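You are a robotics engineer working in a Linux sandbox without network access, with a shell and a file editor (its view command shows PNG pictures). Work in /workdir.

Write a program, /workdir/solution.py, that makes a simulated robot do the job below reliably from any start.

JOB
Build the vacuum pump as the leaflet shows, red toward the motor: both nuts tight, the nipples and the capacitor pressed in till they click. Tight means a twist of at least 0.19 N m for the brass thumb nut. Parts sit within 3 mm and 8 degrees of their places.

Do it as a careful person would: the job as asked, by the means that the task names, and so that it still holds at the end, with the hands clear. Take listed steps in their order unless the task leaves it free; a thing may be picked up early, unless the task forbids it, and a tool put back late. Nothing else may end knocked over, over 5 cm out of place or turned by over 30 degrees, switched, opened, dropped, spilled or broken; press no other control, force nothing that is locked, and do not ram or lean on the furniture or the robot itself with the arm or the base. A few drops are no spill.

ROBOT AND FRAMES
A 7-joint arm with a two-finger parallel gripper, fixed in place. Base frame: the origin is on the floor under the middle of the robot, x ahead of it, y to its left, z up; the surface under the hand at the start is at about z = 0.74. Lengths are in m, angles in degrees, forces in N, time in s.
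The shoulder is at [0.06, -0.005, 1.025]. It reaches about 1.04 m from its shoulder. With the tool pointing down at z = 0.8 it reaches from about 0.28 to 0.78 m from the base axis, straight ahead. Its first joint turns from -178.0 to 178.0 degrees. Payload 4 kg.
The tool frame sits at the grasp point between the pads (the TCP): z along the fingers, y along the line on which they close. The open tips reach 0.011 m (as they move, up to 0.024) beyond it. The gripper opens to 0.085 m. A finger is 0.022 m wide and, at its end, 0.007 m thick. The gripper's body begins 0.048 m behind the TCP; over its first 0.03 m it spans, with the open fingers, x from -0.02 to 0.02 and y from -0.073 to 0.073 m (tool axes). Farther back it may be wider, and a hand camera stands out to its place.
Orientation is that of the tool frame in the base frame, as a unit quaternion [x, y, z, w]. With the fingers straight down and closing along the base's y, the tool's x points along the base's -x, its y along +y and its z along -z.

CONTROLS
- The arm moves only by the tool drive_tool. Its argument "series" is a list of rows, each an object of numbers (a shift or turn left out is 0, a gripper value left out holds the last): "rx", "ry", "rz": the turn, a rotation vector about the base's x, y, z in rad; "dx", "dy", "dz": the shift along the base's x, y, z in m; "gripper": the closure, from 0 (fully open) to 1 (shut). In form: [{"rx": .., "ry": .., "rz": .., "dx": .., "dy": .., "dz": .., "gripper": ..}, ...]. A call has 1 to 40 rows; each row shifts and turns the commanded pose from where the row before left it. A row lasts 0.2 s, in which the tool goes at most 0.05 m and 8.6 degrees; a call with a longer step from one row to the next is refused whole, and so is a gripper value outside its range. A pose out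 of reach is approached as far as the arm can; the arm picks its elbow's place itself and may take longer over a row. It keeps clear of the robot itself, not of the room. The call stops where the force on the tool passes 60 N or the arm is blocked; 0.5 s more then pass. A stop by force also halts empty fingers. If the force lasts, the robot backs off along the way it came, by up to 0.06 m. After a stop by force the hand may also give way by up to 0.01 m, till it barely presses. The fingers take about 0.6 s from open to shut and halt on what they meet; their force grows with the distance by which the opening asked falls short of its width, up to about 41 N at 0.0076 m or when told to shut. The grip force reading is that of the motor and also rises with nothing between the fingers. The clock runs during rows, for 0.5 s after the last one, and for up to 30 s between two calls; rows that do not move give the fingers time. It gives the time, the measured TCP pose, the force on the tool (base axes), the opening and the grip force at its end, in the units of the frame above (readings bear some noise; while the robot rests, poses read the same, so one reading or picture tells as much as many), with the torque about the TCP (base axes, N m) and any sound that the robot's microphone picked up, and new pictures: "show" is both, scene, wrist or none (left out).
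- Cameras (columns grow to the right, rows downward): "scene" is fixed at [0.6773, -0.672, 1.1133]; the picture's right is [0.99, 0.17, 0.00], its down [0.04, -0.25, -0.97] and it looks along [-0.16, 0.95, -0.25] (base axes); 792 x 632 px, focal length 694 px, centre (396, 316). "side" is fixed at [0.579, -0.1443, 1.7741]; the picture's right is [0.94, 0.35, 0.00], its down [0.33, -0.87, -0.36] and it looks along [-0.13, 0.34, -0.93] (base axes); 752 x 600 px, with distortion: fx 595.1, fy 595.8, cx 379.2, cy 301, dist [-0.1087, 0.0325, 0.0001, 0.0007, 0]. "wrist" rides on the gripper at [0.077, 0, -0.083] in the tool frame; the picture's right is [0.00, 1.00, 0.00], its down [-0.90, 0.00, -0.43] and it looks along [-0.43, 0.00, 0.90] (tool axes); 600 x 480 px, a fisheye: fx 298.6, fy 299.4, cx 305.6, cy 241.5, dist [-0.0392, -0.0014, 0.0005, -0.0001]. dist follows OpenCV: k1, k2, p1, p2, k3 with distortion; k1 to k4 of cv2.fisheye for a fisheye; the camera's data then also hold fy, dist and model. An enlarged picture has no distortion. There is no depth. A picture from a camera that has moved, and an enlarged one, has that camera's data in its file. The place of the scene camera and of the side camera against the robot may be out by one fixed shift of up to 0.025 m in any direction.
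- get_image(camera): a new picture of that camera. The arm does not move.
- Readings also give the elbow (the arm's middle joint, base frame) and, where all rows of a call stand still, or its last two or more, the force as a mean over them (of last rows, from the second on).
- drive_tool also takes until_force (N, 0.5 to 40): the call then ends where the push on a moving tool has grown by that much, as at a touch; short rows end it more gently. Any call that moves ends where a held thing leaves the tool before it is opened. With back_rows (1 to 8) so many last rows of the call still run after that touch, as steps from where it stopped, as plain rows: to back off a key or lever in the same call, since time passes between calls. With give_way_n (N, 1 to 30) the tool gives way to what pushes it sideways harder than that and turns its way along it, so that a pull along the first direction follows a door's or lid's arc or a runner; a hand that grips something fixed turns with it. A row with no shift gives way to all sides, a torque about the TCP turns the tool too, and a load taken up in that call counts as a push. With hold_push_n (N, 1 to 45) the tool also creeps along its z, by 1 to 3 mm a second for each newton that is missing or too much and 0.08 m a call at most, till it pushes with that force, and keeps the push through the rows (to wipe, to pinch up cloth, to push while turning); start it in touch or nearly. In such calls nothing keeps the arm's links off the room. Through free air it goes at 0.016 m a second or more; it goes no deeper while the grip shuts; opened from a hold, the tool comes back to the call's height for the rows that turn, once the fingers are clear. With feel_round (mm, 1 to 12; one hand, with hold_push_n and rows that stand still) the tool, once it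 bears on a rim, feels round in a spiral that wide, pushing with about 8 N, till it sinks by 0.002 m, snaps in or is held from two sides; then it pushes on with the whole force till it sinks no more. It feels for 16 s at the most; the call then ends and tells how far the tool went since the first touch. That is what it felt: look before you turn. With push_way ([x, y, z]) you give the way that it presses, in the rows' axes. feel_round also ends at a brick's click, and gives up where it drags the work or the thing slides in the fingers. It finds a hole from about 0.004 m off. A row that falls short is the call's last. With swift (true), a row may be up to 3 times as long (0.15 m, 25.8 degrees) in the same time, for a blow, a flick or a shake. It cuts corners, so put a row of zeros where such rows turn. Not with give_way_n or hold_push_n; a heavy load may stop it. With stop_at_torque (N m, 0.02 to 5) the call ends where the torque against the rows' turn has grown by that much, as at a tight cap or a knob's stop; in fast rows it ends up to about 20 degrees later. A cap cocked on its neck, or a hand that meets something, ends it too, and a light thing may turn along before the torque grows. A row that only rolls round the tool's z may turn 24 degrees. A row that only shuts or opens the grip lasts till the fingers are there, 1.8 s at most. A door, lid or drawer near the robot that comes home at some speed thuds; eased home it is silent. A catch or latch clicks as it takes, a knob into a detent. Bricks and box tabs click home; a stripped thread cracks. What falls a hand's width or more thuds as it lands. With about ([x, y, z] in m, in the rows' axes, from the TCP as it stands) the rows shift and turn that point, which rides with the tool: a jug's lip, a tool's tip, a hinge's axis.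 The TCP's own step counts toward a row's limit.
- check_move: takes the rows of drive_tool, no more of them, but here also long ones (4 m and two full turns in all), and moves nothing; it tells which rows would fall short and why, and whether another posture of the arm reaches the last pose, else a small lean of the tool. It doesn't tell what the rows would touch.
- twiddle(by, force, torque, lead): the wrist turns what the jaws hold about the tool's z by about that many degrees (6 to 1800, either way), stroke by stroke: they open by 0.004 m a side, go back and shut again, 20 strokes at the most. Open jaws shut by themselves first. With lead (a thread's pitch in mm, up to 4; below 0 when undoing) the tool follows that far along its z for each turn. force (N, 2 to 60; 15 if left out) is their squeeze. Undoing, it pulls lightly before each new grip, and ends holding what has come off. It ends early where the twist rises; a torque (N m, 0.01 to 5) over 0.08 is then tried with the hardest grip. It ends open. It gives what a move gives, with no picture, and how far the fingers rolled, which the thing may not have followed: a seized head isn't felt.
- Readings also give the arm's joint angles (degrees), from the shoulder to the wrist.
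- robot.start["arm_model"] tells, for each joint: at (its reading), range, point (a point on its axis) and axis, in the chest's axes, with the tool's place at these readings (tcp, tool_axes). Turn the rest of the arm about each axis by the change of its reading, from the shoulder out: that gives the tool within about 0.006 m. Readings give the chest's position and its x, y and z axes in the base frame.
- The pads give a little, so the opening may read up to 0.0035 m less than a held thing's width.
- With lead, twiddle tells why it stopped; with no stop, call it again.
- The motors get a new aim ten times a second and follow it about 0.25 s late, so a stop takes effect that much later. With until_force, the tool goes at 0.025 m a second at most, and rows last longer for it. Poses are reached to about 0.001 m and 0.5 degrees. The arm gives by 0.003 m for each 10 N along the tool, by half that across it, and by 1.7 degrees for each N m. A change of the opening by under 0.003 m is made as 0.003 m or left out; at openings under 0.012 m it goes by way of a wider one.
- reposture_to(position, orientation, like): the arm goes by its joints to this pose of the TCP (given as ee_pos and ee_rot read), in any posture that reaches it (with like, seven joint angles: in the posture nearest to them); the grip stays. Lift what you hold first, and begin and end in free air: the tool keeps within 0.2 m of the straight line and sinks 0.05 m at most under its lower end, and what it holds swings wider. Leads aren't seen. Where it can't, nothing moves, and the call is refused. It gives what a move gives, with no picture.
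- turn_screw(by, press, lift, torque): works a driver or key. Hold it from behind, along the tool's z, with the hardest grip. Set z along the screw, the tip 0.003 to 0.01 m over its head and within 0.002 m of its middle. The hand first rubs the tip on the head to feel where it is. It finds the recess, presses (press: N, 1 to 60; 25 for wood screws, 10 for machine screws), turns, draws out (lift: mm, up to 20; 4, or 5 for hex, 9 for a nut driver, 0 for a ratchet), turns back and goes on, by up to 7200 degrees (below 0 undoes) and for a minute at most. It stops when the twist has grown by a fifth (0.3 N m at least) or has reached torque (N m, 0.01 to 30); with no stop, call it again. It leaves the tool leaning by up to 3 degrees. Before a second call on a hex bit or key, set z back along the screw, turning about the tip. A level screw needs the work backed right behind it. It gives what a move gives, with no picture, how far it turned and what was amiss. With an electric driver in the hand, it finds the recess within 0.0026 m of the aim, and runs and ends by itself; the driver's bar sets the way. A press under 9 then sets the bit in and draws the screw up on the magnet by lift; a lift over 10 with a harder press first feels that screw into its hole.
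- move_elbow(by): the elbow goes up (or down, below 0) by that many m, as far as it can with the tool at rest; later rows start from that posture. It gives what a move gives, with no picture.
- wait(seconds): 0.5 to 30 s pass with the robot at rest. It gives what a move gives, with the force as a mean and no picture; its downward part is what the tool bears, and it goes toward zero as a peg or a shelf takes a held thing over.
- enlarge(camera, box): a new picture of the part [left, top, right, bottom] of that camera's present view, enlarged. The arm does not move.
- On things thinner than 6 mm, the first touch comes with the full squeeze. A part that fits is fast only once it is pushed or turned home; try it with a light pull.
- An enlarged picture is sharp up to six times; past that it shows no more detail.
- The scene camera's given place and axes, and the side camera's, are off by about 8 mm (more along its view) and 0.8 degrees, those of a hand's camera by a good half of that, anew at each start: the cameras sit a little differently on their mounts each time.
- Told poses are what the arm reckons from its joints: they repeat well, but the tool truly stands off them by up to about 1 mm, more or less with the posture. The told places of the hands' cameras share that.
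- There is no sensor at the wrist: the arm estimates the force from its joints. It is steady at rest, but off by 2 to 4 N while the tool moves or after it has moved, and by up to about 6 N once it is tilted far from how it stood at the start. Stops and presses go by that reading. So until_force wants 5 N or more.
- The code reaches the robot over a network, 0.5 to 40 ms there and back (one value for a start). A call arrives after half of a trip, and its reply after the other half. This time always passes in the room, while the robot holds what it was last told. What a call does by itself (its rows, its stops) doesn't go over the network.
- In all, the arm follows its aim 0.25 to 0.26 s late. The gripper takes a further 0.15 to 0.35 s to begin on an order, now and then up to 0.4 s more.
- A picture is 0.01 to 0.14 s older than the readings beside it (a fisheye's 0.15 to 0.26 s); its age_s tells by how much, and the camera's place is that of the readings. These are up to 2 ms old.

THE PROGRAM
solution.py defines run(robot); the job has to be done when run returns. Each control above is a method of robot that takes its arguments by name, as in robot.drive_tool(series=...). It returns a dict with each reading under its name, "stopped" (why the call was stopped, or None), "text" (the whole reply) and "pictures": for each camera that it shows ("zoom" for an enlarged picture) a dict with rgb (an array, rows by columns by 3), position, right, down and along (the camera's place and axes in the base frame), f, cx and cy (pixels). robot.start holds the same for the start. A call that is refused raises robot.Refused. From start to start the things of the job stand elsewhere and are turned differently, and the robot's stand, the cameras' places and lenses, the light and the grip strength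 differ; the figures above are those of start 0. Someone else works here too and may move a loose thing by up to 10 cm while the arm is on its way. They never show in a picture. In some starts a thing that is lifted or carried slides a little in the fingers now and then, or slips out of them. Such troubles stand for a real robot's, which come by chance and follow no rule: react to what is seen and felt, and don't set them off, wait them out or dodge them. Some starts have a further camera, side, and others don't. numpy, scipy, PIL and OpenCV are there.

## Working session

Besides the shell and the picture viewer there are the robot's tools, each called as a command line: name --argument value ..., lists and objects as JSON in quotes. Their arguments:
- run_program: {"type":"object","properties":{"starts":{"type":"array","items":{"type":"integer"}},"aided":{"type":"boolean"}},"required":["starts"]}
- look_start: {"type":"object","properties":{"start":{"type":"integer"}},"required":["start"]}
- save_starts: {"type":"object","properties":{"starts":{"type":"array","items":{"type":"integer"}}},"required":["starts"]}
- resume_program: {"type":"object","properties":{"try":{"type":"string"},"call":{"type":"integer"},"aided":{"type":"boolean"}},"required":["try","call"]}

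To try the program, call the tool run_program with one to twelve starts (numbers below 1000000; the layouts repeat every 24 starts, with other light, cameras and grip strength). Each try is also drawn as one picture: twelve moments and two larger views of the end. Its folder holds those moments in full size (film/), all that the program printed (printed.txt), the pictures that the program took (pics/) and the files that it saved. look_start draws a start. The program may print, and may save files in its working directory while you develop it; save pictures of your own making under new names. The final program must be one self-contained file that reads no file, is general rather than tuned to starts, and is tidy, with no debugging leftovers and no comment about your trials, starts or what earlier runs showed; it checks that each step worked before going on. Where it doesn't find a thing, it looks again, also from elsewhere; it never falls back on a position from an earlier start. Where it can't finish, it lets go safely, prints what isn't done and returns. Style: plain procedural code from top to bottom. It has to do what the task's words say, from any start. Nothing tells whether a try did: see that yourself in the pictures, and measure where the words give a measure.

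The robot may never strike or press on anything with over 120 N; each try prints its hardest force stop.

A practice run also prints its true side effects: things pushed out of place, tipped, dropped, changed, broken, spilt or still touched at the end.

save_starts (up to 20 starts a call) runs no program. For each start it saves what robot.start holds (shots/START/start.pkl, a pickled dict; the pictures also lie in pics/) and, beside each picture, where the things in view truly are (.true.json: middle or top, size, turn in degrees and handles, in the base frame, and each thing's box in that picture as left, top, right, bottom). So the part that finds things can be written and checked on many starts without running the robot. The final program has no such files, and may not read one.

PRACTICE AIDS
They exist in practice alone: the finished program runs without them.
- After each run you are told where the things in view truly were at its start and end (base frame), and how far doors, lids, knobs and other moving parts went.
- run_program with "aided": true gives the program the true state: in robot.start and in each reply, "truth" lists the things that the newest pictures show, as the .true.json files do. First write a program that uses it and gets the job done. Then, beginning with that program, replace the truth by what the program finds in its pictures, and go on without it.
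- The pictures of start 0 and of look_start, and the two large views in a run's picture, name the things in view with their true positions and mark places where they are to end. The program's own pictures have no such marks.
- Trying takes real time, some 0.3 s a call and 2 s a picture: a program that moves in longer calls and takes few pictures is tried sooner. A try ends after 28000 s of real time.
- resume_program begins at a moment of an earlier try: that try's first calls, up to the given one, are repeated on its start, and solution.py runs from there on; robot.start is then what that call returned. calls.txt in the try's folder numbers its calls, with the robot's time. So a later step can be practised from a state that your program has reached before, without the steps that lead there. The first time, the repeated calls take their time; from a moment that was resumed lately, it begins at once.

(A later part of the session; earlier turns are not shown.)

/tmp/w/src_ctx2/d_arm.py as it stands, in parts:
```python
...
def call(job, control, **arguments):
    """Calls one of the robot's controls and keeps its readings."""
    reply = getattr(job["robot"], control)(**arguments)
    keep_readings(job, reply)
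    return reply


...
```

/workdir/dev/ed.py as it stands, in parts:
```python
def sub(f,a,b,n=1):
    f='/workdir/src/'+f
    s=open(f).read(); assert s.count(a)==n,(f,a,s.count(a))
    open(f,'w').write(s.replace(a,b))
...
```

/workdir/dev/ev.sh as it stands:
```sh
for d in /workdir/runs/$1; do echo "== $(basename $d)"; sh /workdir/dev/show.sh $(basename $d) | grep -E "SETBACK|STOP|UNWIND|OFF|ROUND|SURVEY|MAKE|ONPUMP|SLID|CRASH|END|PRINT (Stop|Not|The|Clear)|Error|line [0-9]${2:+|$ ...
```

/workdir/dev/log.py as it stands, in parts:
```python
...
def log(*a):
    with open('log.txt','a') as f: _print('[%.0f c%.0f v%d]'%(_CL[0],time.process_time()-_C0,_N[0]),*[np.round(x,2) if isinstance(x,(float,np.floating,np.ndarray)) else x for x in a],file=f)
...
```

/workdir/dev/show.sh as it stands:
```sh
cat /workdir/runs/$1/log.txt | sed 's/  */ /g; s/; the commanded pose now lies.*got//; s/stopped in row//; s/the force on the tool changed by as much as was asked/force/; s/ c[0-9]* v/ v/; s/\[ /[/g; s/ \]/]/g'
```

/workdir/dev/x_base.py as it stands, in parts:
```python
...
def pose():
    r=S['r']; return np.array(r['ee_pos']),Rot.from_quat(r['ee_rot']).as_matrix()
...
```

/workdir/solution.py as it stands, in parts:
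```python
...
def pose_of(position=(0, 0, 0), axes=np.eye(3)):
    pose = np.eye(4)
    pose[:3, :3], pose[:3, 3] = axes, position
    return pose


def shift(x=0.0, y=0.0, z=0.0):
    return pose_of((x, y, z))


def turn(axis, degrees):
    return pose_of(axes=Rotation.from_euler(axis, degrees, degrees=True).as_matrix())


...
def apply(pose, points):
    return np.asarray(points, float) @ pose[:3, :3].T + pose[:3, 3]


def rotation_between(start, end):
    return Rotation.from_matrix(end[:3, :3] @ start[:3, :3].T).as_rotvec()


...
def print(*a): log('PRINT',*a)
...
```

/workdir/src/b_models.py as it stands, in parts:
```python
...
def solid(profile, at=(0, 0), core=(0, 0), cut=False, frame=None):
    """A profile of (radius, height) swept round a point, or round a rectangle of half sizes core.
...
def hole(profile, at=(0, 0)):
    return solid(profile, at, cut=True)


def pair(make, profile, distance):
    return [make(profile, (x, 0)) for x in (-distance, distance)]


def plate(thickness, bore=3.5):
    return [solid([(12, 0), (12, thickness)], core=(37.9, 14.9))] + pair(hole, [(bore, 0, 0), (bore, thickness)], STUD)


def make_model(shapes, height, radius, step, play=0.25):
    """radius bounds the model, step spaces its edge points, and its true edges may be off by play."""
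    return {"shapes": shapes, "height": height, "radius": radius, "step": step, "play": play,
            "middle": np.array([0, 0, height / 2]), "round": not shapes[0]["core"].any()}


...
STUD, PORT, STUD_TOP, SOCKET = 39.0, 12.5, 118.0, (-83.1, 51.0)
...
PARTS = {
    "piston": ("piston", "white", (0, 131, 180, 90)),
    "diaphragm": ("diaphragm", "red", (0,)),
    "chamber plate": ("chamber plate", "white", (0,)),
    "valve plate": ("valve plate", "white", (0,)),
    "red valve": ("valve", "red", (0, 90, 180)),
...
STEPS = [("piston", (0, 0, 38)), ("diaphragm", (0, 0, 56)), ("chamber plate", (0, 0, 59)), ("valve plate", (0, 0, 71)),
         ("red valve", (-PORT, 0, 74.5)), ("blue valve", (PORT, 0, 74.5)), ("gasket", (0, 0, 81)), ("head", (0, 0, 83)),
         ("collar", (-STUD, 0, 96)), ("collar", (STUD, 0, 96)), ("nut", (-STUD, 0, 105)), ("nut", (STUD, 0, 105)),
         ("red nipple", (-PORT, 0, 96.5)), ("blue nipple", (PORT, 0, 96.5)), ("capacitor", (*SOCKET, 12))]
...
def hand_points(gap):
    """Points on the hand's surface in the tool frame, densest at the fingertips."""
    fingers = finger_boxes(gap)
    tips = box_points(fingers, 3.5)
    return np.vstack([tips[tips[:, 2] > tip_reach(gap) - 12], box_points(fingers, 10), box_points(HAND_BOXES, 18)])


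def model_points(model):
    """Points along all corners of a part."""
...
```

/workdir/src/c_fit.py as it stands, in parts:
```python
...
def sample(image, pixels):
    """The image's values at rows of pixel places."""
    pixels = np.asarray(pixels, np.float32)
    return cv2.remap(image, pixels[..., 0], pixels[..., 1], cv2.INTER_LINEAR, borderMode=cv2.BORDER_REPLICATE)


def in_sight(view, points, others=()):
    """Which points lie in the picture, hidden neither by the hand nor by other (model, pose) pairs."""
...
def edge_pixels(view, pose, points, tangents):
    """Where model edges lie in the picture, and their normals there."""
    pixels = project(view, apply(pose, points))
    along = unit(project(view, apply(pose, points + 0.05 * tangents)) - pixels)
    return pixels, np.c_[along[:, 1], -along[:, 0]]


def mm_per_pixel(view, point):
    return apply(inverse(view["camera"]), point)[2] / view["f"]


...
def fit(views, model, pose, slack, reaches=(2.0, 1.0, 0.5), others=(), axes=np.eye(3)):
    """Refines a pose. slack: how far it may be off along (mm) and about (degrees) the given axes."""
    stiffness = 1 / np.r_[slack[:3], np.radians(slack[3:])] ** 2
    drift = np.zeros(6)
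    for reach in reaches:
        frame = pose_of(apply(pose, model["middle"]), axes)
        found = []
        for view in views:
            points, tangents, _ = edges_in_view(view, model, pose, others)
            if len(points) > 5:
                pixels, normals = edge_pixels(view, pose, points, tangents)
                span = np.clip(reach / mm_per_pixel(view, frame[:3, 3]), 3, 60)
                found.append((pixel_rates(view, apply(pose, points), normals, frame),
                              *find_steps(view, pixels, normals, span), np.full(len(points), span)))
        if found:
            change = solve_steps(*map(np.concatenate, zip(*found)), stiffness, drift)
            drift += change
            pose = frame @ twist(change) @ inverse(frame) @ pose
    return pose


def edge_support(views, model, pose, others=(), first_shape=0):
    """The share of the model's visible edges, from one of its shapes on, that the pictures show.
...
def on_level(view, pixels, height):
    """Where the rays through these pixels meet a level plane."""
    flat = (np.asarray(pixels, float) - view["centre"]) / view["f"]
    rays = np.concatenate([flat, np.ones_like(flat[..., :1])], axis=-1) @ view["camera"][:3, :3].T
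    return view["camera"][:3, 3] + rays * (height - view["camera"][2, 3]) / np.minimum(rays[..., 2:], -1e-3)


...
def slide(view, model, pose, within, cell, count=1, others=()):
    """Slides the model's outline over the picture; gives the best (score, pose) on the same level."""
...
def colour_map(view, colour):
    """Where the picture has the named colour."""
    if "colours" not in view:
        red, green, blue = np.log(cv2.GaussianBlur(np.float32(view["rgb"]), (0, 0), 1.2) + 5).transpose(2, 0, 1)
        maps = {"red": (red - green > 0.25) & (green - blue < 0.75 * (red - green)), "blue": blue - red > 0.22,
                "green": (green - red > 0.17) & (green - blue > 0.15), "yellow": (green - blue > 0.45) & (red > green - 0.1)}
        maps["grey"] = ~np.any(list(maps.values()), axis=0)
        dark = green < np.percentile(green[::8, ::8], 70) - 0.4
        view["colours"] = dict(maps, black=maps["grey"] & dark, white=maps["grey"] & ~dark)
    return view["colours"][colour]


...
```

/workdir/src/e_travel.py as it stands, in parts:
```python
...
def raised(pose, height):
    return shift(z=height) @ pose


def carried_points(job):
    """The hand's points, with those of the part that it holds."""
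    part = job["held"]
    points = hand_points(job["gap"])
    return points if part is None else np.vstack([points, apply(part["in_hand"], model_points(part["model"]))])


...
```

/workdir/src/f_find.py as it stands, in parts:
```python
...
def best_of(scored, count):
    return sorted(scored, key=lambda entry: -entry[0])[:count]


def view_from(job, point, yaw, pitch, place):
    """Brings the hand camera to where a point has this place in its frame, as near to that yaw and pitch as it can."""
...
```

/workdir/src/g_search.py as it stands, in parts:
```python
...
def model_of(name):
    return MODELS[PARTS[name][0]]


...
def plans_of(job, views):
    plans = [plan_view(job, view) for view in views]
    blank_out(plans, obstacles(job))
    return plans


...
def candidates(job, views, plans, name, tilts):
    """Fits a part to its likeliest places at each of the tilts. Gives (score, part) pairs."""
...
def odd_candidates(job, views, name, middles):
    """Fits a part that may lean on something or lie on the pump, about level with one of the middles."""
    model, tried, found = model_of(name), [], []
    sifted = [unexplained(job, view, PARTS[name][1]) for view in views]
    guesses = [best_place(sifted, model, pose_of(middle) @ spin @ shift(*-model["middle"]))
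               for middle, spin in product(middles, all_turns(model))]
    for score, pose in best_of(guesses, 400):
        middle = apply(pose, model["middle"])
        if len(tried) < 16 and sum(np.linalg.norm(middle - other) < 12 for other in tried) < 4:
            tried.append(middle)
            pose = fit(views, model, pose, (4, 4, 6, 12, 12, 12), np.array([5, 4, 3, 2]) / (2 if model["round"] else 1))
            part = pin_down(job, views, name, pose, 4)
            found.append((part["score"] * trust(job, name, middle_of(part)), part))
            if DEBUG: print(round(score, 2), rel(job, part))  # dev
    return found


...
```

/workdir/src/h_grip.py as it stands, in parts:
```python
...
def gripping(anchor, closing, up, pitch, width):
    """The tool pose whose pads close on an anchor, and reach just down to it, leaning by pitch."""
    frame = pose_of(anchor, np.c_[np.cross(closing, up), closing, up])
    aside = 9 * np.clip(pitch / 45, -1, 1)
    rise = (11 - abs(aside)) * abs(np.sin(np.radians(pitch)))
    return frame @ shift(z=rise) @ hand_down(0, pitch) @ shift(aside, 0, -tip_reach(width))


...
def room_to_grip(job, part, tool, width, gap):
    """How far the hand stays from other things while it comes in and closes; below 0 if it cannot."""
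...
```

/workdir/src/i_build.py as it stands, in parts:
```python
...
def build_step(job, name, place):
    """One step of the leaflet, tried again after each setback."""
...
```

```bash
cd /workdir && W=150 sh dev/ev.sh '025_start57' 'STEP|gap|at grip' | tail -45; ls runs/025_start57/*.pkl | tail -12; tail -30 runs/025_start57/calls.txt | cut -c1-140
```

```text
[338 v64] gap 14.8 15
[343 v64] STOP None | thud [-1.5 -0.3 0.7]
[344 v64] STOP DROP blue valve 8 16 [-25. -17. 164.]
[344 v64] SETBACK blue valve it slipped out of the fingers
[361 v68] ROUND []
[401 v71] at grip [0.51 -0.26 -0.22 0.09 -0.11 -0.09] [-1.3 0.2 0.8]
[402 v71] gap 14.8 15
[435 v75] at grip [1.16 0.59 -0.16 0. 0.07 0.06] [-0.9 -1.7 -0.1]
[436 v75] gap 14.8 15
[452 v79] STEP 6 gasket
[470 v82] at grip [0.17 0.26 0.42 -0.27 -0.1 -0.05] [-0.6 -1.1 -0.5]
[471 v82] gap 54.0 54
[476 v82] STOP DROP gasket 5 25 [-139. 53. 98.]
[476 v82] SETBACK gasket it slipped out of the fingers
[492 v86] ROUND []
[510 v89] at grip [0.19 0.58 -0.93 -0.27 -0. 0.17] [-1.4 -0.4 0.1]
[511 v89] gap 52.5 54
[512 v89] SETBACK gasket the fingers did not get round it
[527 v92] at grip [0.13 0.7 -0.58 0.03 -0.02 0.06] [-1.1 -0.5 -0.2]
[528 v92] gap 52.9 54
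[530 v92] SETBACK gasket the fingers did not get round it
[545 v95] at grip [0.81 1.16 0.57 -0.07 0.04 0.14] [-1.8 0.5 -0.1]
[546 v95] gap 54.0 54
[551 v95] STOP  14: the held thing left the tool; the commanded pose is now the measured one | None [-1.6 -0.2 -1.6]
[551 v95] SETBACK gasket it slipped out of the fingers
[570 v99] ROUND []
[589 v102] at grip [-0.12 -0.33 0.4 -0.14 0.01 -0.13] [-2. -1.7 -0.6]
[591 v102] gap 53.6 54
[598 v102] SETBACK gasket it slipped out of the fingers
[620 v108] ONPUMP 0.84 [-67.8 59.46 25.96 -26.35 -22.96 -120.76]
[620 v108] ROUND []
[669 v111] at grip [-0.29 0.08 1.73 -0.11 -0.3 -0.22] [-0.9 -0.4 -0.3]
[670 v111] gap 54.0 54
[703 v115] at grip [-2.05 1.05 0.71 0.03 -0.37 -0.1] [-0.4 -1.1 -0.7]
[704 v115] gap 52.9 54
[707 v115] SETBACK gasket the fingers did not get round it
[722 v118] at grip [-1.4 0.14 -0.01 0.17 0.01 -0.2] [-1.9 -1.3 0.6]
[723 v118] gap 52.9 54
[725 v118] SETBACK gasket the fingers did not get round it
[742 v121] at grip [-0.81 -0.07 -0.88 -0.03 0.01 -0.1] [-0.7 -0.4 1.]
[742 v121] gap 52.9 54
[745 v121] SETBACK gasket the fingers did not get round it
[745 v121] PRINT Stopped: the gasket could not be fitted.
[748 v121] PRINT Not done: gasket, head, collar, collar, nut, nut, red nipple, blue nipple, capacitor
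[748 v121] END real 1092
runs/025_start57/job5.pkl
runs/025_start57/job6.pkl
runs/025_start57/notes.pkl
runs/025_start57/setback5_0.pkl
runs/025_start57/setback6_0.pkl
runs/025_start57/setback6_1.pkl
runs/025_start57/setback6_2.pkl
runs/025_start57/setback6_3.pkl
runs/025_start57/setback6_4.pkl
runs/025_start57/setback6_5.pkl
runs/025_start57/setback6_6.pkl
runs/025_start57/setback6_7.pkl
450 710.3 s wait
451 710.4 s enlarge
452 712.2 s drive_tool
453 713.2 s wait
454 713.3 s enlarge
455 714.9 s drive_tool
456 718.4 s drive_tool
457 719.4 s wait
458 719.5 s enlarge
459 720.5 s drive_tool
460 722.3 s drive_tool
461 723.4 s drive_tool
462 724.6 s drive_tool
463 725.3 s drive_tool
464 727.9 s drive_tool
465 728.9 s wait
466 729.0 s enlarge
467 730.8 s drive_tool
468 731.8 s wait
469 731.9 s enlarge
470 733.4 s drive_tool
471 736.8 s drive_tool
472 737.9 s wait
473 737.9 s enlarge
474 739.0 s drive_tool
475 741.5 s drive_tool
476 742.4 s drive_tool
477 743.9 s drive_tool
478 745.4 s drive_tool
479 748.5 s drive_tool
```

```bash
cd /workdir && cat > dev/x.py <<'E'
def body(job):
    job['failed grips']=[]
    for k in (6,7): build_step(job,*STEPS[k]); log('DONE',k)
E
python3 dev/emb.py runs/025_start57/setback6_7.pkl dev/x.py skip && python3 -c "import solution"
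```

```text
(no output)
```

resume_program --try "025_start57" --call 479

```text
start 57: the program ran to its end; ended at 853 s after 77 calls; force stops 0; side effects: none; picture: runs/026_start57/film.png
truly, at the start (base frame, m): piston middle [0.438, 0.377, 0.759], turned -45.0 degrees; diaphragm middle [0.428, 0.527, 0.766], turned 173.0 degrees; chamber plate middle [0.452, 0.19, 0.756], turned -120.0 degrees; valve plate middle [0.267, 0.395, 0.755], turned 39.0 degrees; red valve middle [0.495, 0.279, 0.757], turned -34.0 degrees; blue valve middle [0.439, 0.295, 0.757], turned 28.0 degrees; pump gasket middle [0.491, 0.479, 0.759], turned -45.0 degrees; pump head middle [0.718, -0.062, 0.76], turned -151.0 degrees; steel collar middle [0.609, 0.158, 0.754], turned -156.0 degrees; steel collar middle [0.606, 0.026, 0.754], turned -29.0 degrees; brass thumb nut middle [0.36, 0.295, 0.757], turned -10.0 degrees; brass thumb nut middle [0.703, 0.038, 0.757], turned -33.0 degrees; red hose nipple middle [0.807, 0.004, 0.758], turned 98.0 degrees; blue hose nipple middle [0.781, 0.111, 0.758], turned 85.0 degrees; motor capacitor middle [0.851, 0.076, 0.762], turned 16.0 degrees
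truly, at the end (base frame, m): piston middle [0.601, 0.278, 0.797], turned -136.0 degrees; diaphragm middle [0.601, 0.278, 0.813], turned 135.0 degrees; chamber plate middle [0.601, 0.277, 0.815], turned 135.0 degrees; valve plate middle [0.601, 0.277, 0.826], turned -45.0 degrees; red valve middle [0.592, 0.286, 0.832], turned -124.0 degrees; blue valve middle [0.61, 0.269, 0.832], turned 170.0 degrees; pump gasket middle [0.601, 0.278, 0.832], turned 135.0 degrees; pump head middle [0.601, 0.278, 0.844], turned -45.0 degrees; steel collar middle [0.609, 0.158, 0.754], turned -156.0 degrees; steel collar middle [0.606, 0.026, 0.754], turned -29.0 degrees; brass thumb nut middle [0.36, 0.295, 0.757], turned -10.0 degrees; brass thumb nut middle [0.703, 0.038, 0.757], turned -33.0 degrees; red hose nipple middle [0.807, 0.006, 0.758], turned 74.0 degrees; blue hose nipple middle [0.782, 0.112, 0.758], turned 47.0 degrees; motor capacitor middle [0.852, 0.076, 0.763], turned 12.0 degrees; pump body middle [0.586, 0.313, 0.809], turned -45.0 degrees
```

```bash
cd /workdir && sh dev/show.sh 026_start57 | cut -c1-150 | head -50
```

```text
[757 v3] close gasket 0.82 1
[757 v3] take gasket [-21. -110. 2.] tilt 1 slant 4 (54, 66)
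[762 v4] hover 0.88 [-0.03 0.07 0.04]
[766 v4] at grip [0.54 -0. 2.04 0.4 0.14 -0.02] [-1. -1.3 3.7]
[768 v4] gap 52.5 54
[770 v4] SETBACK gasket the fingers did not get round it
[770 v4] PRINT gasket: the fingers did not get round it
[777 v6] close gasket 0.92 0
[777 v6] take gasket [-21. -110. 2.] tilt 0 slant 0 (54, 66)
[783 v7] hover 0.93 [0.17 -0.18 -0.05]
[788 v7] at grip [0.31 0.25 1.55 0.1 0.2 -0.01] [-1.3 0. 6.7]
[789 v7] gap 54.0 54
[795 v8] held 0.7 [0.68 0.3 0.01 -0.01 0.23 0.02]
[795 v8] held 0.78 [0. 0.29 0.89 0.03 0.2 0.24]
[795 v8] held 0.78 [-0.01 0.29 0.91 0.03 0.19 0.24]
[795 v9] pump [0.73, 0.63, 0.35] [0.62 -0.04 0.32 0.01 -0.05 -0.05]
[798 v9] settle [0.21 0.8 -0.53 0.31 0.28 -0.19]
[799 v9] settle [0.36 -0.04 0.17 0.31 0.28 -0.19]
[802 v9] down [0.03 0.29 2.93] [-1.2 -0.2 -0.5]
[807 v11] pump [0.87, 0.77, 0.46] [0.09 0.13 0.35 -0.04 -0.05 0.03]
[807 v11] inspect 0.91 0.91 [0.55 0.48 0.65 0.22 -0.07 0.03]
[807 v11] DONE 6
[816 v13] close head 0.92 0
[816 v13] take head [323. -157. 11.] tilt 0 slant 0 (54, 66)
[821 v14] hover 0.89 [0.21 -0.06 0.02]
[824 v14] at grip [0.48 0.37 -0.21 0.02 -0.07 0.25] [-1.3 0.6 -0.6]
[826 v14] gap 54.0 54
[836 v15] held 0.9 [0.57 0. 0.02 -0.01 0.02 0.16]
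[836 v15] held 0.85 [0.22 -0.06 0.63 0.19 -0.34 0.01]
[836 v16] pump [0.92, 0.82, 0.44] [-0.17 0.15 0.48 -0.01 0.03 0.08]
[839 v16] settle [0.39 0.78 -0.2 -0.03 -0.2 0.58]
[840 v16] settle [-0.6 -0.21 -0.1 -0.03 -0.2 0.58]
[841 v16] settle [-0.03 0.35 -0.1 -0.03 -0.2 0.58]
[844 v16] down [0.05 0.25 0.5] [0.2 -0.2 2.2]
[853 v18] pump [0.83, 0.73, 0.44] [0.57 -0.22 0.65 -0.06 -0.1 0.02]
[853 v18] inspect 0.86 0.86 [-0.13 0.66 0.22 0.85 0.16 -0.66]
[853 v18] DONE 7
[853 v18] END real 774
```

```bash
cd /workdir && cp -r src src_v26 && cat > dev/clean.py <<'E'
import glob,ast,re,collections,builtins
src=''.join(l for f in sorted(glob.glob('/workdir/src/*.py')) for l in open(f) if not l.rstrip().endswith('# dev')).rstrip('\n')+'\n'
open('/workdir/solution.py','w').write(src)
t=ast.parse(src)
loads=collections.Counter(n.id for n in ast.walk(t) if isinstance(n,ast.Name) and isinstance(n.ctx,ast.Load))
top=set()
for n in t.body:
    if isinstance(n,(ast.FunctionDef,ast.ClassDef)): top.add(n.name)
    elif isinstance(n,ast.Assign): top|={m.id for x in n.targets for m in ast.walk(x) if isinstance(m,ast.Name)}
    elif isinstance(n,(ast.Import,ast.ImportFrom)): top|={a.asname or a.name for a in n.names}
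print('unused top:',[n for n in top if not loads[n]])
for f in t.body:
    if isinstance(f,ast.FunctionDef):
        st={n.id for n in ast.walk(f) if isinstance(n,ast.Name) and isinstance(n.ctx,ast.Store)}|{n.arg for n in ast.walk(f) if isinstance(n,ast.arg)}|{n.name for n in ast.walk(f) if isinstance(n,(ast.ExceptHandler,ast.FunctionDef)) and n is not f}
        ld={n.id for n in ast.walk(f) if isinstance(n,ast.Name) and isinstance(n.ctx,ast.Load)}
        u=st-ld-{'_'}; miss=ld-st-top-set(dir(builtins)); sh=st&top
        if u or miss or sh: print(f.name,'unused',u,'undefined',miss,'shadows',sh)
L=src.split('\n'); print(len(L),'lines; longest',max(map(len,L)),'; over 125:',[i+1 for i,l in enumerate(L) if len(l)>125])
E
python3 dev/clean.py; python3 -c "import solution"; grep -n '#' solution.py | grep -v -- '-----'
```

```text
unused top: ['run']
odd_candidates unused {'score'} undefined set() shadows set()
gripping unused set() undefined set() shadows {'rise'}
1858 lines; longest 132 ; over 125: [644, 823, 838, 918, 969, 970, 1049, 1051, 1067, 1077, 1095, 1341, 1381, 1527]
113:# The pump's frame lies on the board under the bore, with x pointing away from the motor.
144:# The pump is screwed to a board with a label and two pairs of rails. The board lies on the table.
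152:# For each part: its model, its colour, and the tilts at which it can rest, the usual one first.
169:# Grips on an upright part: the width, the heights to which the fingertips may reach, and the directions of closing.
184:# Grips on a round part that is not upright: the width, and where along its axis.
188:# The leaflet's steps: each part with its place in the pump's frame.
1113:        # All plates have the same rim and stud holes; only their further shapes tell them apart.
1456:        # Only the very tips can reach its edge, so they feel for the surface under it.
1613:# For each model: the part that takes it, and three heights over its place: where its foot enters that part,
1614:# below which it may be let go, and down to which the fingers lower it.
```

```bash
cd /workdir && awk 'length>120{print NR": "$0}' solution.py
```

```text
131:     "valve plate": make_model(plate(9.7) + pair(hole, [(3, 0, 0), (3, 3.8), (8.2, 3.8, 0), (8.2, 9.7)], PORT), 10, 55, 2),
136:     "collar": make_model([solid([(8.5, 0), (8.5, 9)]), hole([(4.1, 0), (3.4, 1, 0), (3.4, 8, 0), (4.1, 9)])], 9, 10, 0.7),
137:     "nut": make_model([solid([(8, 0), (8, 4, 0), (12.3, 4), (12.3, 14)]), hole([(3.2, 0), (3.2, 14)])], 14, 14, 0.9, 0.4),
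138:     "nipple": make_model([solid([(4.85, 0), (5.9, 1.3, 0), (5.9, 9, 0), (7.8, 9), (7.8, 20), (3.25, 20, 0), (3.25, 24, 0),
467:             (pixels, normals), scale = edge_pixels(view, pose, points, tangents), max(mm_per_pixel(view, pose[:3, 3]), 0.01)
540:     """How well the model's outline lies on the picture at each shift, no shift in the middle; and the pixels to a cell."""
566:                 "green": (green - red > 0.17) & (green - blue > 0.15), "yellow": (green - blue > 0.45) & (red > green - 0.1)}
644:     return [dict(zip(("dx", "dy", "dz", "rx", "ry", "rz"), (np.r_[way / 1000, spin] / count).tolist())) for _ in range(count)]
648:     """Drives the tool in straight lines through the poses; step is the longest shift of a row. Tells if it was stopped."""
715:            "range": np.array(told["range"]), "tool": pose_of(1000 * np.array(told["tcp"]), np.array(told["tool_axes"]).T)}
823:     return np.linalg.norm(goal[:3, 3] - job["tool"][:3, 3]) < 3 and np.linalg.norm(rotation_between(job["tool"], goal)) < 0.04
838:     guesses = [found for yaw in range(0, 180, 5) for found in slide(view, flat, pose_of(under) @ turn("z", yaw), 700, 3, count=6)
918:         seen = [(view, project(view, apply(pose, corners))) for view, pose in poses if edge_support([view], body, pose) > 0.6]
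969:     levels += [(model_of(name)["shapes"][0], place[2]) for name, place in STEPS[:len(job["built"])] if not model_of(name)["round"]]
970:     tops = [foot + shape["profile"][-1, 1] for shape, foot in levels if core_distance(shape, local) < shape["profile"][-1, 0] + 1]
1039:     gate = (plan["open"] & (cv2.blur(colour_map(plan, colour).astype(np.float32), (side, side)) > 0.15))[::shrink, ::shrink]
1049:     scores = np.array([match(maps, points @ spin / 0.6 / shrink + (left, top), normals @ spin, (height, width)) for spin in spins])
1051:     return [(score, on_level(plan, ((u + left) * shrink, (v + top) * shrink), plan["height"]), yaws[scores[:, v, u].argmax()])
1067:     """Shifts poses with one middle to where the outline lies best on all the pictures together. Gives (score, pose) for each."""
1077:             total += sample(scores + cv2.dilate(scores, np.ones((3, 3))), moved / shrink + len(scores) // 2) / (2 * len(views))
1095:     views = [view for view in views if in_sight(view, apply(raised(pose, 4), model_points(model)[::5]), others).mean() > 0.45]
1160:     return 0.6 ** sum(name == other and np.linalg.norm(point[:2] - place[:2]) < 12 for other, place in job["false finds"])
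1218:     scores = [sample(scores, (project(view, points[None]) - corner) / shrink)[0] for view, scores, corner, shrink in maps]
1260:     return [look(job, point, half) for _, pitch, place in best_of(stations, 2) if view_from(job, point, yaw, pitch, place)]
1269:         seen = best_of(candidates(job, views, plans_of(job, views), name, PARTS[name][2]) + [(seen["score"], seen)], 1)[0][1]
1341:     """Where the pads can bear on a part, as (a point between them, how far they reach below it, closing, up, width, cost)."""
1381:     if lean < 10 + leeway and aside < 3.5 + leeway / 3 if model["round"] else lean < 18 + leeway and abs(in_hand[1, 1]) > 0.9:
1511:     """The tool pose that puts the held part down at this tilt on one of the spots, with room for the next grip; or None."""
1516:     lowest = min(apply(hand, carried_points(job))[:, 2].min(), apply(hand, hand_points(part["width"]))[:, 2].min() - 0.8)
1527:                 if not righting or sum(room_to_grip(job, part, tool @ grip, width, width + 12) > 6 for grip, width in righting) > 2:
1772:             reply = call(job, "twiddle", by=float(np.clip(free, 300, 1800)), lead=1.0, torque=0.4 if free > -300 else 0.33)
```

```bash
cd /workdir && cat > /tmp/tidy.py <<'E'
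exec(open('/workdir/dev/ed.py').read())
B='b_models.py'
sub(B,'''make_model(plate(9.7) + pair(hole, [(3, 0, 0), (3, 3.8), (8.2, 3.8, 0), (8.2, 9.7)], PORT), 10, 55, 2),''',
'''make_model(plate(9.7)
                              + pair(hole, [(3, 0, 0), (3, 3.8), (8.2, 3.8, 0), (8.2, 9.7)], PORT), 10, 55, 2),''')
sub(B,'''make_model([solid([(8.5, 0), (8.5, 9)]), hole([(4.1, 0)''','''make_model([solid([(8.5, 0), (8.5, 9)]),
                          hole([(4.1, 0)''')
sub(B,'''(12.3, 14)]), hole([(3.2, 0)''','''(12.3, 14)]),
                       hole([(3.2, 0)''')
sub(B,'''(7.8, 20), (3.25, 20, 0), (3.25, 24, 0),
                                 (4.35, 24), (3.25, 28, 0), (4.35, 28), (3.1, 33)])], 33, 18, 0.8, 0.35),''',
'''(7.8, 20), (3.25, 20, 0),
                                 (3.25, 24, 0), (4.35, 24), (3.25, 28, 0), (4.35, 28), (3.1, 33)])], 33, 18, 0.8, 0.35),''')
C='c_fit.py'
sub(C,'''            (pixels, normals), scale = edge_pixels(view, pose, points, tangents), max(mm_per_pixel(view, pose[:3, 3]), 0.01)
''','''            pixels, normals = edge_pixels(view, pose, points, tangents)
            scale = max(mm_per_pixel(view, pose[:3, 3]), 0.01)
''')
sub(C,'''"""How well the model's outline lies on the picture at each shift, no shift in the middle; and the pixels to a cell."""''',
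'''"""How well the outline lies on the picture at each shift, no shift in the middle; and the pixels to a cell."""''')
sub(C,'''        maps = {"red": (red - green > 0.25) & (green - blue < 0.75 * (red - green)), "blue": blue - red > 0.22,
                "green": (green - red > 0.17) & (green - blue > 0.15), "yellow": (green - blue > 0.45) & (red > green - 0.1)}
''','''        maps = {"red": (red - green > 0.25) & (green - blue < 0.75 * (red - green)),
                "green": (green - red > 0.17) & (green - blue > 0.15),
                "yellow": (green - blue > 0.45) & (red > green - 0.1),
                "blue": blue - red > 0.22}
''')
D='d_arm.py'
sub(D,'''    return [dict(zip(("dx", "dy", "dz", "rx", "ry", "rz"), (np.r_[way / 1000, spin] / count).tolist())) for _ in range(count)]
''','''    row = np.r_[way / 1000, spin] / max(count, 1)
    return [dict(zip(("dx", "dy", "dz", "rx", "ry", "rz"), row.tolist())) for _ in range(count)]
''')
sub(D,'''"""Drives the tool in straight lines through the poses; step is the longest shift of a row. Tells if it was stopped."""''',
'''"""Drives the tool straight through the poses; step is the longest shift of a row. Tells if it was stopped."""''')
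sub(D,'''           "range": np.array(told["range"]), "tool": pose_of''','''           "range": np.array(told["range"]),
           "tool": pose_of''')
sub('e_travel.py','''    return np.linalg.norm(goal[:3, 3] - job["tool"][:3, 3]) < 3 and np.linalg.norm(rotation_between(job["tool"], goal)) < 0.04
''','''    return (np.linalg.norm(goal[:3, 3] - job["tool"][:3, 3]) < 3
            and np.linalg.norm(rotation_between(job["tool"], goal)) < 0.04)
''')
F='f_find.py'
sub(F,'''    guesses = [found for yaw in range(0, 180, 5) for found in slide(view, flat, pose_of(under) @ turn("z", yaw), 700, 3, count=6)
''','''    guesses = [found for yaw in range(0, 180, 5)
               for found in slide(view, flat, pose_of(under) @ turn("z", yaw), 700, 3, count=6)
''')
sub(F,'''for view, pose in poses if edge_support([view], body, pose) > 0.6]''','''for view, pose in poses
                if edge_support([view], body, pose) > 0.6]''')
G='g_search.py'
sub(G,'''STEPS[:len(job["built"])] if not model_of(name)["round"]]''','''STEPS[:len(job["built"])]
               if not model_of(name)["round"]]''')
sub(G,'''for shape, foot in levels if core_distance''','''for shape, foot in levels
            if core_distance''')
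sub(G,'''    gate = (plan["open"] & (cv2.blur(colour_map(plan, colour).astype(np.float32), (side, side)) > 0.15))[::shrink, ::shrink]
''','''    coloured = cv2.blur(colour_map(plan, colour).astype(np.float32), (side, side)) > 0.15
    gate = (plan["open"] & coloured)[::shrink, ::shrink]
''')
sub(G,'''normals @ spin, (height, width)) for spin in spins])''','''normals @ spin, (height, width))
                       for spin in spins])''')
sub(G,'''    return [(score, on_level(plan, ((u + left) * shrink, (v + top) * shrink), plan["height"]), yaws[scores[:, v, u].argmax()])
            for score, (u, v) in best if score > 0.2]''','''    return [(score, on_level(plan, ((u + left) * shrink, (v + top) * shrink), plan["height"]),
             yaws[scores[:, v, u].argmax()]) for score, (u, v) in best if score > 0.2]''')
sub(G,'''"""Shifts poses with one middle to where the outline lies best on all the pictures together. Gives (score, pose) for each."""''',
'''"""Shifts poses with one middle to where the outline lies best on all the pictures. Gives (score, pose) pairs."""''')
sub(G,'''            total += sample(scores + cv2.dilate(scores, np.ones((3, 3))), moved / shrink + len(scores) // 2) / (2 * len(views))
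''','''            scores = scores + cv2.dilate(scores, np.ones((3, 3)))
            total += sample(scores, moved / shrink + len(scores) // 2) / (2 * len(views))
''')
sub(G,'''    views = [view for view in views if in_sight(view, apply(raised(pose, 4), model_points(model)[::5]), others).mean() > 0.45]
''','''    corners = apply(raised(pose, 4), model_points(model)[::5])
    views = [view for view in views if in_sight(view, corners, others).mean() > 0.45]
''')
sub(G,'''< 12 for other, place in job["false finds"])''','''< 12
                      for other, place in job["false finds"])''')
sub(G,'''/ shrink)[0] for view, scores, corner, shrink in maps]''','''/ shrink)[0]
              for view, scores, corner, shrink in maps]''')
sub(G,'''in best_of(stations, 2) if view_from(job, point, yaw, pitch, place)]''','''in best_of(stations, 2)
            if view_from(job, point, yaw, pitch, place)]''')
sub(G,'''        seen = best_of(candidates(job, views, plans_of(job, views), name, PARTS[name][2]) + [(seen["score"], seen)], 1)[0][1]
''','''        found = candidates(job, views, plans_of(job, views), name, PARTS[name][2])
        seen = best_of(found + [(seen["score"], seen)], 1)[0][1]
''')
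sub(G,'''    for score, pose in best_of(guesses, 400):''','''    for _, pose in best_of(guesses, 400):''')
sub(G,'''            if DEBUG: print(round(score, 2), rel(job, part))  # dev
''','')
H='h_grip.py'
sub(H,'''    rise = (11 - abs(aside))''','''    lift = (11 - abs(aside))''')
sub(H,'shift(z=rise)','shift(z=lift)')
sub(H,'''"""Where the pads can bear on a part, as (a point between them, how far they reach below it, closing, up, width, cost)."""''',
'''"""Where the pads can bear on a part: a point between them, their reach below it, closing, up, width, cost."""''')
sub(H,'''    if lean < 10 + leeway and aside < 3.5 + leeway / 3 if model["round"] else lean < 18 + leeway and abs(in_hand[1, 1]) > 0.9:
        return None
''','''    if model["round"] and lean < 10 + leeway and aside < 3.5 + leeway / 3:
        return None
    if not model["round"] and lean < 18 + leeway and abs(in_hand[1, 1]) > 0.9:
        return None
''')
sub(H,'''"""The tool pose that puts the held part down at this tilt on one of the spots, with room for the next grip; or None."""''',
'''"""The tool pose that puts the held part on one of the spots at this tilt, with room for a new grip; or None."""''')
sub(H,'''    lowest = min(apply(hand, carried_points(job))[:, 2].min(), apply(hand, hand_points(part["width"]))[:, 2].min() - 0.8)
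''','''    lowest = min(apply(hand, carried_points(job))[:, 2].min(),
                 apply(hand, hand_points(part["width"]))[:, 2].min() - 0.8)
''')
sub(H,'''                if not righting or sum(room_to_grip(job, part, tool @ grip, width, width + 12) > 6 for grip, width in righting) > 2:
''','''                roomy = sum(room_to_grip(job, part, tool @ grip, width, width + 12) > 6 for grip, width in righting)
                if not righting or roomy > 2:
''')
sub('i_build.py','''            reply = call(job, "twiddle", by=float(np.clip(free, 300, 1800)), lead=1.0, torque=0.4 if free > -300 else 0.33)
''','''            torque = 0.4 if free > -300 else 0.33
            reply = call(job, "twiddle", by=float(np.clip(free, 300, 1800)), lead=1.0, torque=torque)
''')
E
python3 /tmp/tidy.py && python3 dev/clean.py && awk 'length>120{print NR": "$0}' solution.py; python3 -c "import solution"
```

```text
unused top: ['run']
1884 lines; longest 120 ; over 125: []
```

run_program --starts '[12,13,14,15,16,17]'

```text
start 12: the program ran to its end; ended at 1331 s after 689 calls; force stops 0; side effects: none; picture: runs/027_start12/film.png
truly, at the start (base frame, m): piston middle [0.419, 0.35, 0.759], turned 128.0 degrees; diaphragm middle [0.321, 0.642, 0.767], turned 132.0 degrees; chamber plate middle [0.28, 0.71, 0.756], turned -176.0 degrees; valve plate middle [0.213, 0.431, 0.755], turned -168.0 degrees; red valve middle [0.367, 0.412, 0.757], turned 100.0 degrees; blue valve middle [0.395, 0.308, 0.757], turned -49.0 degrees; pump gasket middle [0.42, 0.55, 0.759], turned -45.0 degrees; pump head middle [0.735, 0.306, 0.76], turned -39.0 degrees; steel collar middle [0.868, 0.212, 0.754], turned 23.0 degrees; steel collar middle [0.565, 0.08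, 0.754], turned 14.0 degrees; brass thumb nut middle [0.506, 0.238, 0.757], turned -28.0 degrees; brass thumb nut middle [0.622, 0.012, 0.757], turned -94.0 degrees; red hose nipple middle [0.637, 0.109, 0.758], turned 159.0 degrees; blue hose nipple middle [0.687, 0.261, 0.758], turned -55.0 degrees; motor capacitor middle [0.683, 0.048, 0.763], turned -102.0 degrees; pump body middle [0.515, 0.384, 0.809], turned -45.0 degrees
truly, at the end (base frame, m): piston middle [0.53, 0.348, 0.797], turned 38.0 degrees; diaphragm middle [0.53, 0.348, 0.813], turned -45.0 degrees; chamber plate middle [0.53, 0.348, 0.815], turned 134.0 degrees; valve plate middle [0.53, 0.349, 0.826], turned 135.0 degrees; red valve middle [0.522, 0.357, 0.832], turned -6.0 degrees; pump gasket middle [0.529, 0.348, 0.832], turned 135.0 degrees; pump head middle [0.53, 0.349, 0.844], turned -45.0 degrees; steel collar middle [0.557, 0.321, 0.851], turned 8.0 degrees; steel collar middle [0.502, 0.377, 0.851], turned -42.0 degrees; brass thumb nut middle [0.502, 0.376, 0.862], turned -168.0 degrees; brass thumb nut middle [0.557, 0.321, 0.862], turned 152.0 degrees; red hose nipple middle [0.521, 0.358, 0.863], turned -157.0 degrees; blue hose nipple middle [0.539, 0.34, 0.863], turned -163.0 degrees; motor capacitor middle [0.508, 0.445, 0.784], turned -63.0 degrees; pump body middle [0.516, 0.384, 0.809], turned -45.0 degrees; vacuum pump board middle [0.491, 0.359, 0.749], turned -45.0 degrees
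The pump is built.

start 13: the program ran to its end; ended at 1278 s after 658 calls; force stops 0; side effects: none; picture: runs/027_start13/film.png
truly, at the start (base frame, m): piston middle [0.426, 0.252, 0.759], turned 109.0 degrees; diaphragm middle [0.155, 0.421, 0.757], turned -63.0 degrees; chamber plate middle [0.223, 0.523, 0.756], turned -128.0 degrees; valve plate middle [0.474, 0.14, 0.755], turned 13.0 degrees; red valve middle [0.378, 0.33, 0.757], turned 26.0 degrees; blue valve middle [0.334, 0.31, 0.757], turned -38.0 degrees; pump gasket middle [0.42, 0.479, 0.759], turned -45.0 degrees; pump head middle [0.699, 0.207, 0.76], turned -45.0 degrees; steel collar middle [0.37, 0.155, 0.748], turned 125.0 degrees; steel collar middle [0.772, 0.161, 0.754], turned -179.0 degrees; brass thumb nut middle [0.783, -0.004, 0.747], turned 116.0 degrees; brass thumb nut middle [0.646, -0.054, 0.757], turned -114.0 degrees; red hose nipple middle [0.794, 0.096, 0.758], turned -143.0 degrees; blue hose nipple middle [0.75, 0.024, 0.758], turned 28.0 degrees; motor capacitor middle [0.623, 0.018, 0.762], turned 71.0 degrees; pump body middle [0.515, 0.313, 0.809], turned -45.0 degrees
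truly, at the end (base frame, m): piston middle [0.53, 0.278, 0.797], turned 35.0 degrees; diaphragm middle [0.53, 0.278, 0.813], turned 135.0 degrees; chamber plate middle [0.53, 0.278, 0.815], turned 135.0 degrees; valve plate middle [0.531, 0.277, 0.826], turned -45.0 degrees; red valve middle [0.522, 0.286, 0.832], turned -62.0 degrees; blue valve middle [0.539, 0.268, 0.832], turned -129.0 degrees; pump gasket middle [0.53, 0.278, 0.832], turned 135.0 degrees; pump head middle [0.53, 0.278, 0.844], turned -45.0 degrees; steel collar middle [0.503, 0.306, 0.851], turned 82.0 degrees; steel collar middle [0.558, 0.25, 0.851], turned 120.0 degrees; brass thumb nut middle [0.558, 0.25, 0.862], turned 46.0 degrees; brass thumb nut middle [0.503, 0.306, 0.862], turned 154.0 degrees; red hose nipple middle [0.521, 0.287, 0.863], turned -126.0 degrees; blue hose nipple middle [0.539, 0.269, 0.863], turned -107.0 degrees; motor capacitor middle [0.508, 0.374, 0.784], turned -97.0 degrees; pump body middle [0.516, 0.313, 0.809], turned -45.0 degrees
nut: it does not get tight
The pump is built.

start 14: the program ran to its end; ended at 1262 s after 680 calls; force stops 0; side effects: none; picture: runs/027_start14/film.png
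truly, at the start (base frame, m): piston middle [0.592, 0.256, 0.759], turned 167.0 degrees; diaphragm middle [0.701, 0.391, 0.765], turned 127.0 degrees; chamber plate middle [0.488, 0.423, 0.756], turned 62.0 degrees; valve plate middle [0.477, 0.282, 0.755], turned -144.0 degrees; red valve middle [0.528, 0.209, 0.757], turned -173.0 degrees; blue valve middle [0.527, 0.141, 0.757], turned 70.0 degrees; pump gasket middle [0.686, 0.292, 0.759], turned -90.0 degrees; pump head middle [0.627, -0.23, 0.76], turned 95.0 degrees; steel collar middle [0.725, 0.036, 0.754], turned -78.0 degrees; steel collar middle [0.685, -0.228, 0.754], turned -98.0 degrees; brass thumb nut middle [0.478, -0.021, 0.757], turned 103.0 degrees; brass thumb nut middle [0.74, -0.245, 0.757], turned -97.0 degrees; red hose nipple middle [0.565, -0.097, 0.758], turned 20.0 degrees; blue hose nipple middle [0.57, -0.245, 0.758], turned -28.0 degrees; motor capacitor middle [0.532, -0.207, 0.762], turned -22.0 degrees; blue plug middle [0.53, -0.489, 0.746], turned 90.0 degrees
truly, at the end (base frame, m): piston middle [0.621, 0.072, 0.797], turned -132.0 degrees; diaphragm middle [0.621, 0.073, 0.813], turned -90.0 degrees; chamber plate middle [0.621, 0.072, 0.815], turned 90.0 degrees; valve plate middle [0.622, 0.072, 0.826], turned -90.0 degrees; red valve middle [0.621, 0.085, 0.832], turned -113.0 degrees; blue valve middle [0.621, 0.06, 0.832], turned 145.0 degrees; pump gasket middle [0.62, 0.073, 0.832], turned -90.0 degrees; pump head middle [0.622, 0.073, 0.844], turned -90.0 degrees; steel collar middle [0.621, 0.112, 0.851], turned 23.0 degrees; steel collar middle [0.621, 0.033, 0.851], turned 14.0 degrees; brass thumb nut middle [0.621, 0.111, 0.862], turned 135.0 degrees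; brass thumb nut middle [0.621, 0.033, 0.862], turned -59.0 degrees; red hose nipple middle [0.622, 0.085, 0.863], turned 15.0 degrees; blue hose nipple middle [0.622, 0.06, 0.863], turned 37.0 degrees; motor capacitor middle [0.673, 0.156, 0.785], turned -97.0 degrees; pump body middle [0.636, 0.107, 0.809], turned -90.0 degrees
valve plate: it is no longer where it was
The pump is built.

start 15: the program ran to its end; ended at 1386 s after 755 calls; force stops 0; side effects: none; picture: runs/027_start15/film.png
truly, at the start (base frame, m): piston middle [0.526, 0.307, 0.759], turned -90.0 degrees; diaphragm middle [0.681, 0.391, 0.763], turned -64.0 degrees; chamber plate middle [0.531, 0.472, 0.756], turned -90.0 degrees; valve plate middle [0.412, 0.49, 0.755], turned -126.0 degrees; red valve middle [0.451, 0.277, 0.757], turned -90.0 degrees; blue valve middle [0.503, 0.224, 0.757], turned -143.0 degrees; pump gasket middle [0.636, 0.342, 0.759], turned -90.0 degrees; pump head middle [0.677, -0.057, 0.76], turned -35.0 degrees; steel collar middle [0.426, 0.231, 0.754], turned -174.0 degrees; steel collar middle [0.696, -0.134, 0.754], turned -82.0 degrees; brass thumb nut middle [0.476, 0.058, 0.757], turned -74.0 degrees; brass thumb nut middle [0.518, -0.195, 0.757], turned -14.0 degrees; red hose nipple middle [0.542, -0.073, 0.758], turned 105.0 degrees; blue hose nipple middle [0.396, -0.176, 0.758], turned -154.0 degrees; motor capacitor middle [0.592, -0.096, 0.762], turned 10.0 degrees; pump body middle [0.586, 0.157, 0.809], turned -90.0 degrees
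truly, at the end (base frame, m): piston middle [0.571, 0.122, 0.797], turned -31.0 degrees; diaphragm middle [0.572, 0.122, 0.813], turned -90.0 degrees; chamber plate middle [0.572, 0.122, 0.815], turned -90.0 degrees; valve plate middle [0.571, 0.122, 0.826], turned -90.0 degrees; red valve middle [0.571, 0.134, 0.832], turned -30.0 degrees; blue valve middle [0.571, 0.11, 0.832], turned -69.0 degrees; pump gasket middle [0.572, 0.122, 0.832], turned -90.0 degrees; pump head middle [0.571, 0.121, 0.844], turned -90.0 degrees; steel collar middle [0.572, 0.161, 0.851], turned -113.0 degrees; steel collar middle [0.572, 0.083, 0.851], turned 21.0 degrees; brass thumb nut middle [0.571, 0.161, 0.862], turned -19.0 degrees; brass thumb nut middle [0.571, 0.083, 0.862], turned -56.0 degrees; red hose nipple middle [0.571, 0.134, 0.863], turned -57.0 degrees; blue hose nipple middle [0.571, 0.109, 0.863], turned -18.0 degrees; motor capacitor middle [0.623, 0.206, 0.785], turned -111.0 degrees; pump body middle [0.586, 0.157, 0.809], turned -90.0 degrees
diaphragm: the fingers did not get round it
nut: it slipped out of the fingers
nut: it slipped out of the fingers
The pump is built.

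start 16: the program ran to its end; ended at 1739 s after 986 calls; force stops 0; side effects: none; picture: runs/027_start16/film.png
truly, at the start (base frame, m): piston middle [0.443, 0.222, 0.759], turned -128.0 degrees; diaphragm middle [0.531, 0.372, 0.762], turned -126.0 degrees; chamber plate middle [0.293, 0.38, 0.756], turned -91.0 degrees; valve plate middle [0.325, 0.243, 0.755], turned -45.0 degrees; red valve middle [0.414, 0.189, 0.757], turned 101.0 degrees; blue valve middle [0.462, 0.137, 0.757], turned 45.0 degrees; pump gasket middle [0.489, 0.336, 0.759], turned -43.0 degrees; pump head middle [0.769, 0.021, 0.76], turned -157.0 degrees; steel collar middle [0.669, 0.27, 0.754], turned -109.0 degrees; steel collar middle [0.677, -0.132, 0.754], turned 60.0 degrees; brass thumb nut middle [0.411, 0.052, 0.752], turned -7.0 degrees; brass thumb nut middle [0.704, -0.079, 0.757], turned 50.0 degrees; red hose nipple middle [0.74, -0.137, 0.758], turned 124.0 degrees; blue hose nipple middle [0.747, -0.186, 0.758], turned 86.0 degrees; motor capacitor middle [0.636, -0.103, 0.762], turned 15.0 degrees
truly, at the end (base frame, m): piston middle [0.6, 0.136, 0.797], turned 157.0 degrees; diaphragm middle [0.6, 0.136, 0.813], turned -45.0 degrees; chamber plate middle [0.6, 0.136, 0.815], turned 135.0 degrees; valve plate middle [0.6, 0.136, 0.826], turned -45.0 degrees; red valve middle [0.591, 0.144, 0.832], turned 24.0 degrees; blue valve middle [0.609, 0.127, 0.832], turned -15.0 degrees; pump gasket middle [0.6, 0.136, 0.832], turned -45.0 degrees; pump head middle [0.601, 0.137, 0.844], turned -45.0 degrees; steel collar middle [0.572, 0.164, 0.851], turned -157.0 degrees; steel collar middle [0.628, 0.109, 0.851], turned 33.0 degrees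; brass thumb nut middle [0.411, 0.052, 0.752], turned -4.0 degrees; brass thumb nut middle [0.573, 0.164, 0.862], turned -71.0 degrees; red hose nipple middle [0.739, -0.136, 0.758], turned 136.0 degrees; blue hose nipple middle [0.746, -0.185, 0.758], turned 149.0 degrees; motor capacitor middle [0.638, -0.103, 0.763], turned 15.0 degrees
nut: it is nowhere to be seen
nut: it is nowhere to be seen
nut: it is nowhere to be seen
nut: it is nowhere to be seen
nut: it is nowhere to be seen
nut: it is nowhere to be seen
nut: it is nowhere to be seen
nut: it is nowhere to be seen
nut: it is nowhere to be seen
nut: it is nowhere to be seen
nut: it is nowhere to be seen
nut: it is nowhere to be seen
Stopped: the nut could not be fitted.
Not done: nut, red nipple, blue nipple, capacitor

start 17: the program ran to its end; ended at 1275 s after 655 calls; force stops 0; side effects: none; picture: runs/027_start17/film.png
truly, at the start (base frame, m): piston middle [0.397, 0.227, 0.759], turned 82.0 degrees; diaphragm middle [0.315, 0.356, 0.757], turned 163.0 degrees; chamber plate middle [0.378, 0.579, 0.754], turned -61.0 degrees; valve plate middle [0.208, 0.475, 0.755], turned -122.0 degrees; red valve middle [0.432, 0.172, 0.757], turned -13.0 degrees; blue valve middle [0.279, 0.261, 0.757], turned 141.0 degrees; pump gasket middle [0.385, 0.444, 0.759], turned -45.0 degrees; pump head middle [0.664, 0.172, 0.76], turned -45.0 degrees; steel collar middle [0.554, 0.33, 0.754], turned 156.0 degrees; steel collar middle [0.689, -0.024, 0.754], turned -105.0 degrees; brass thumb nut middle [0.523, 0.148, 0.757], turned -83.0 degrees; brass thumb nut middle [0.7, 0.038, 0.757], turned 61.0 degrees; red hose nipple middle [0.647, 0.051, 0.758], turned 8.0 degrees;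 blue hose nipple middle [0.542, -0.008, 0.758], turned 102.0 degrees; motor capacitor middle [0.617, 0.076, 0.762], turned 52.0 degrees; pump body middle [0.48, 0.278, 0.809], turned -45.0 degrees
truly, at the end (base frame, m): piston middle [0.494, 0.243, 0.797], turned -4.0 degrees; diaphragm middle [0.494, 0.242, 0.813], turned 135.0 degrees; chamber plate middle [0.494, 0.243, 0.815], turned 135.0 degrees; valve plate middle [0.495, 0.242, 0.826], turned 135.0 degrees; red valve middle [0.486, 0.251, 0.832], turned -101.0 degrees; blue valve middle [0.504, 0.233, 0.832], turned 52.0 degrees; pump gasket middle [0.494, 0.243, 0.832], turned 135.0 degrees; pump head middle [0.494, 0.242, 0.844], turned -45.0 degrees; steel collar middle [0.467, 0.271, 0.851], turned 81.0 degrees; steel collar middle [0.522, 0.214, 0.851], turned -158.0 degrees; brass thumb nut middle [0.467, 0.27, 0.862], turned 119.0 degrees; brass thumb nut middle [0.522, 0.215, 0.862], turned -26.0 degrees; red hose nipple middle [0.485, 0.251, 0.863], turned -97.0 degrees; blue hose nipple middle [0.503, 0.233, 0.863], turned -162.0 degrees; motor capacitor middle [0.472, 0.339, 0.785], turned -71.0 degrees; pump body middle [0.48, 0.278, 0.809], turned -45.0 degrees
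piston: it is no longer where it was
The pump is built.
```

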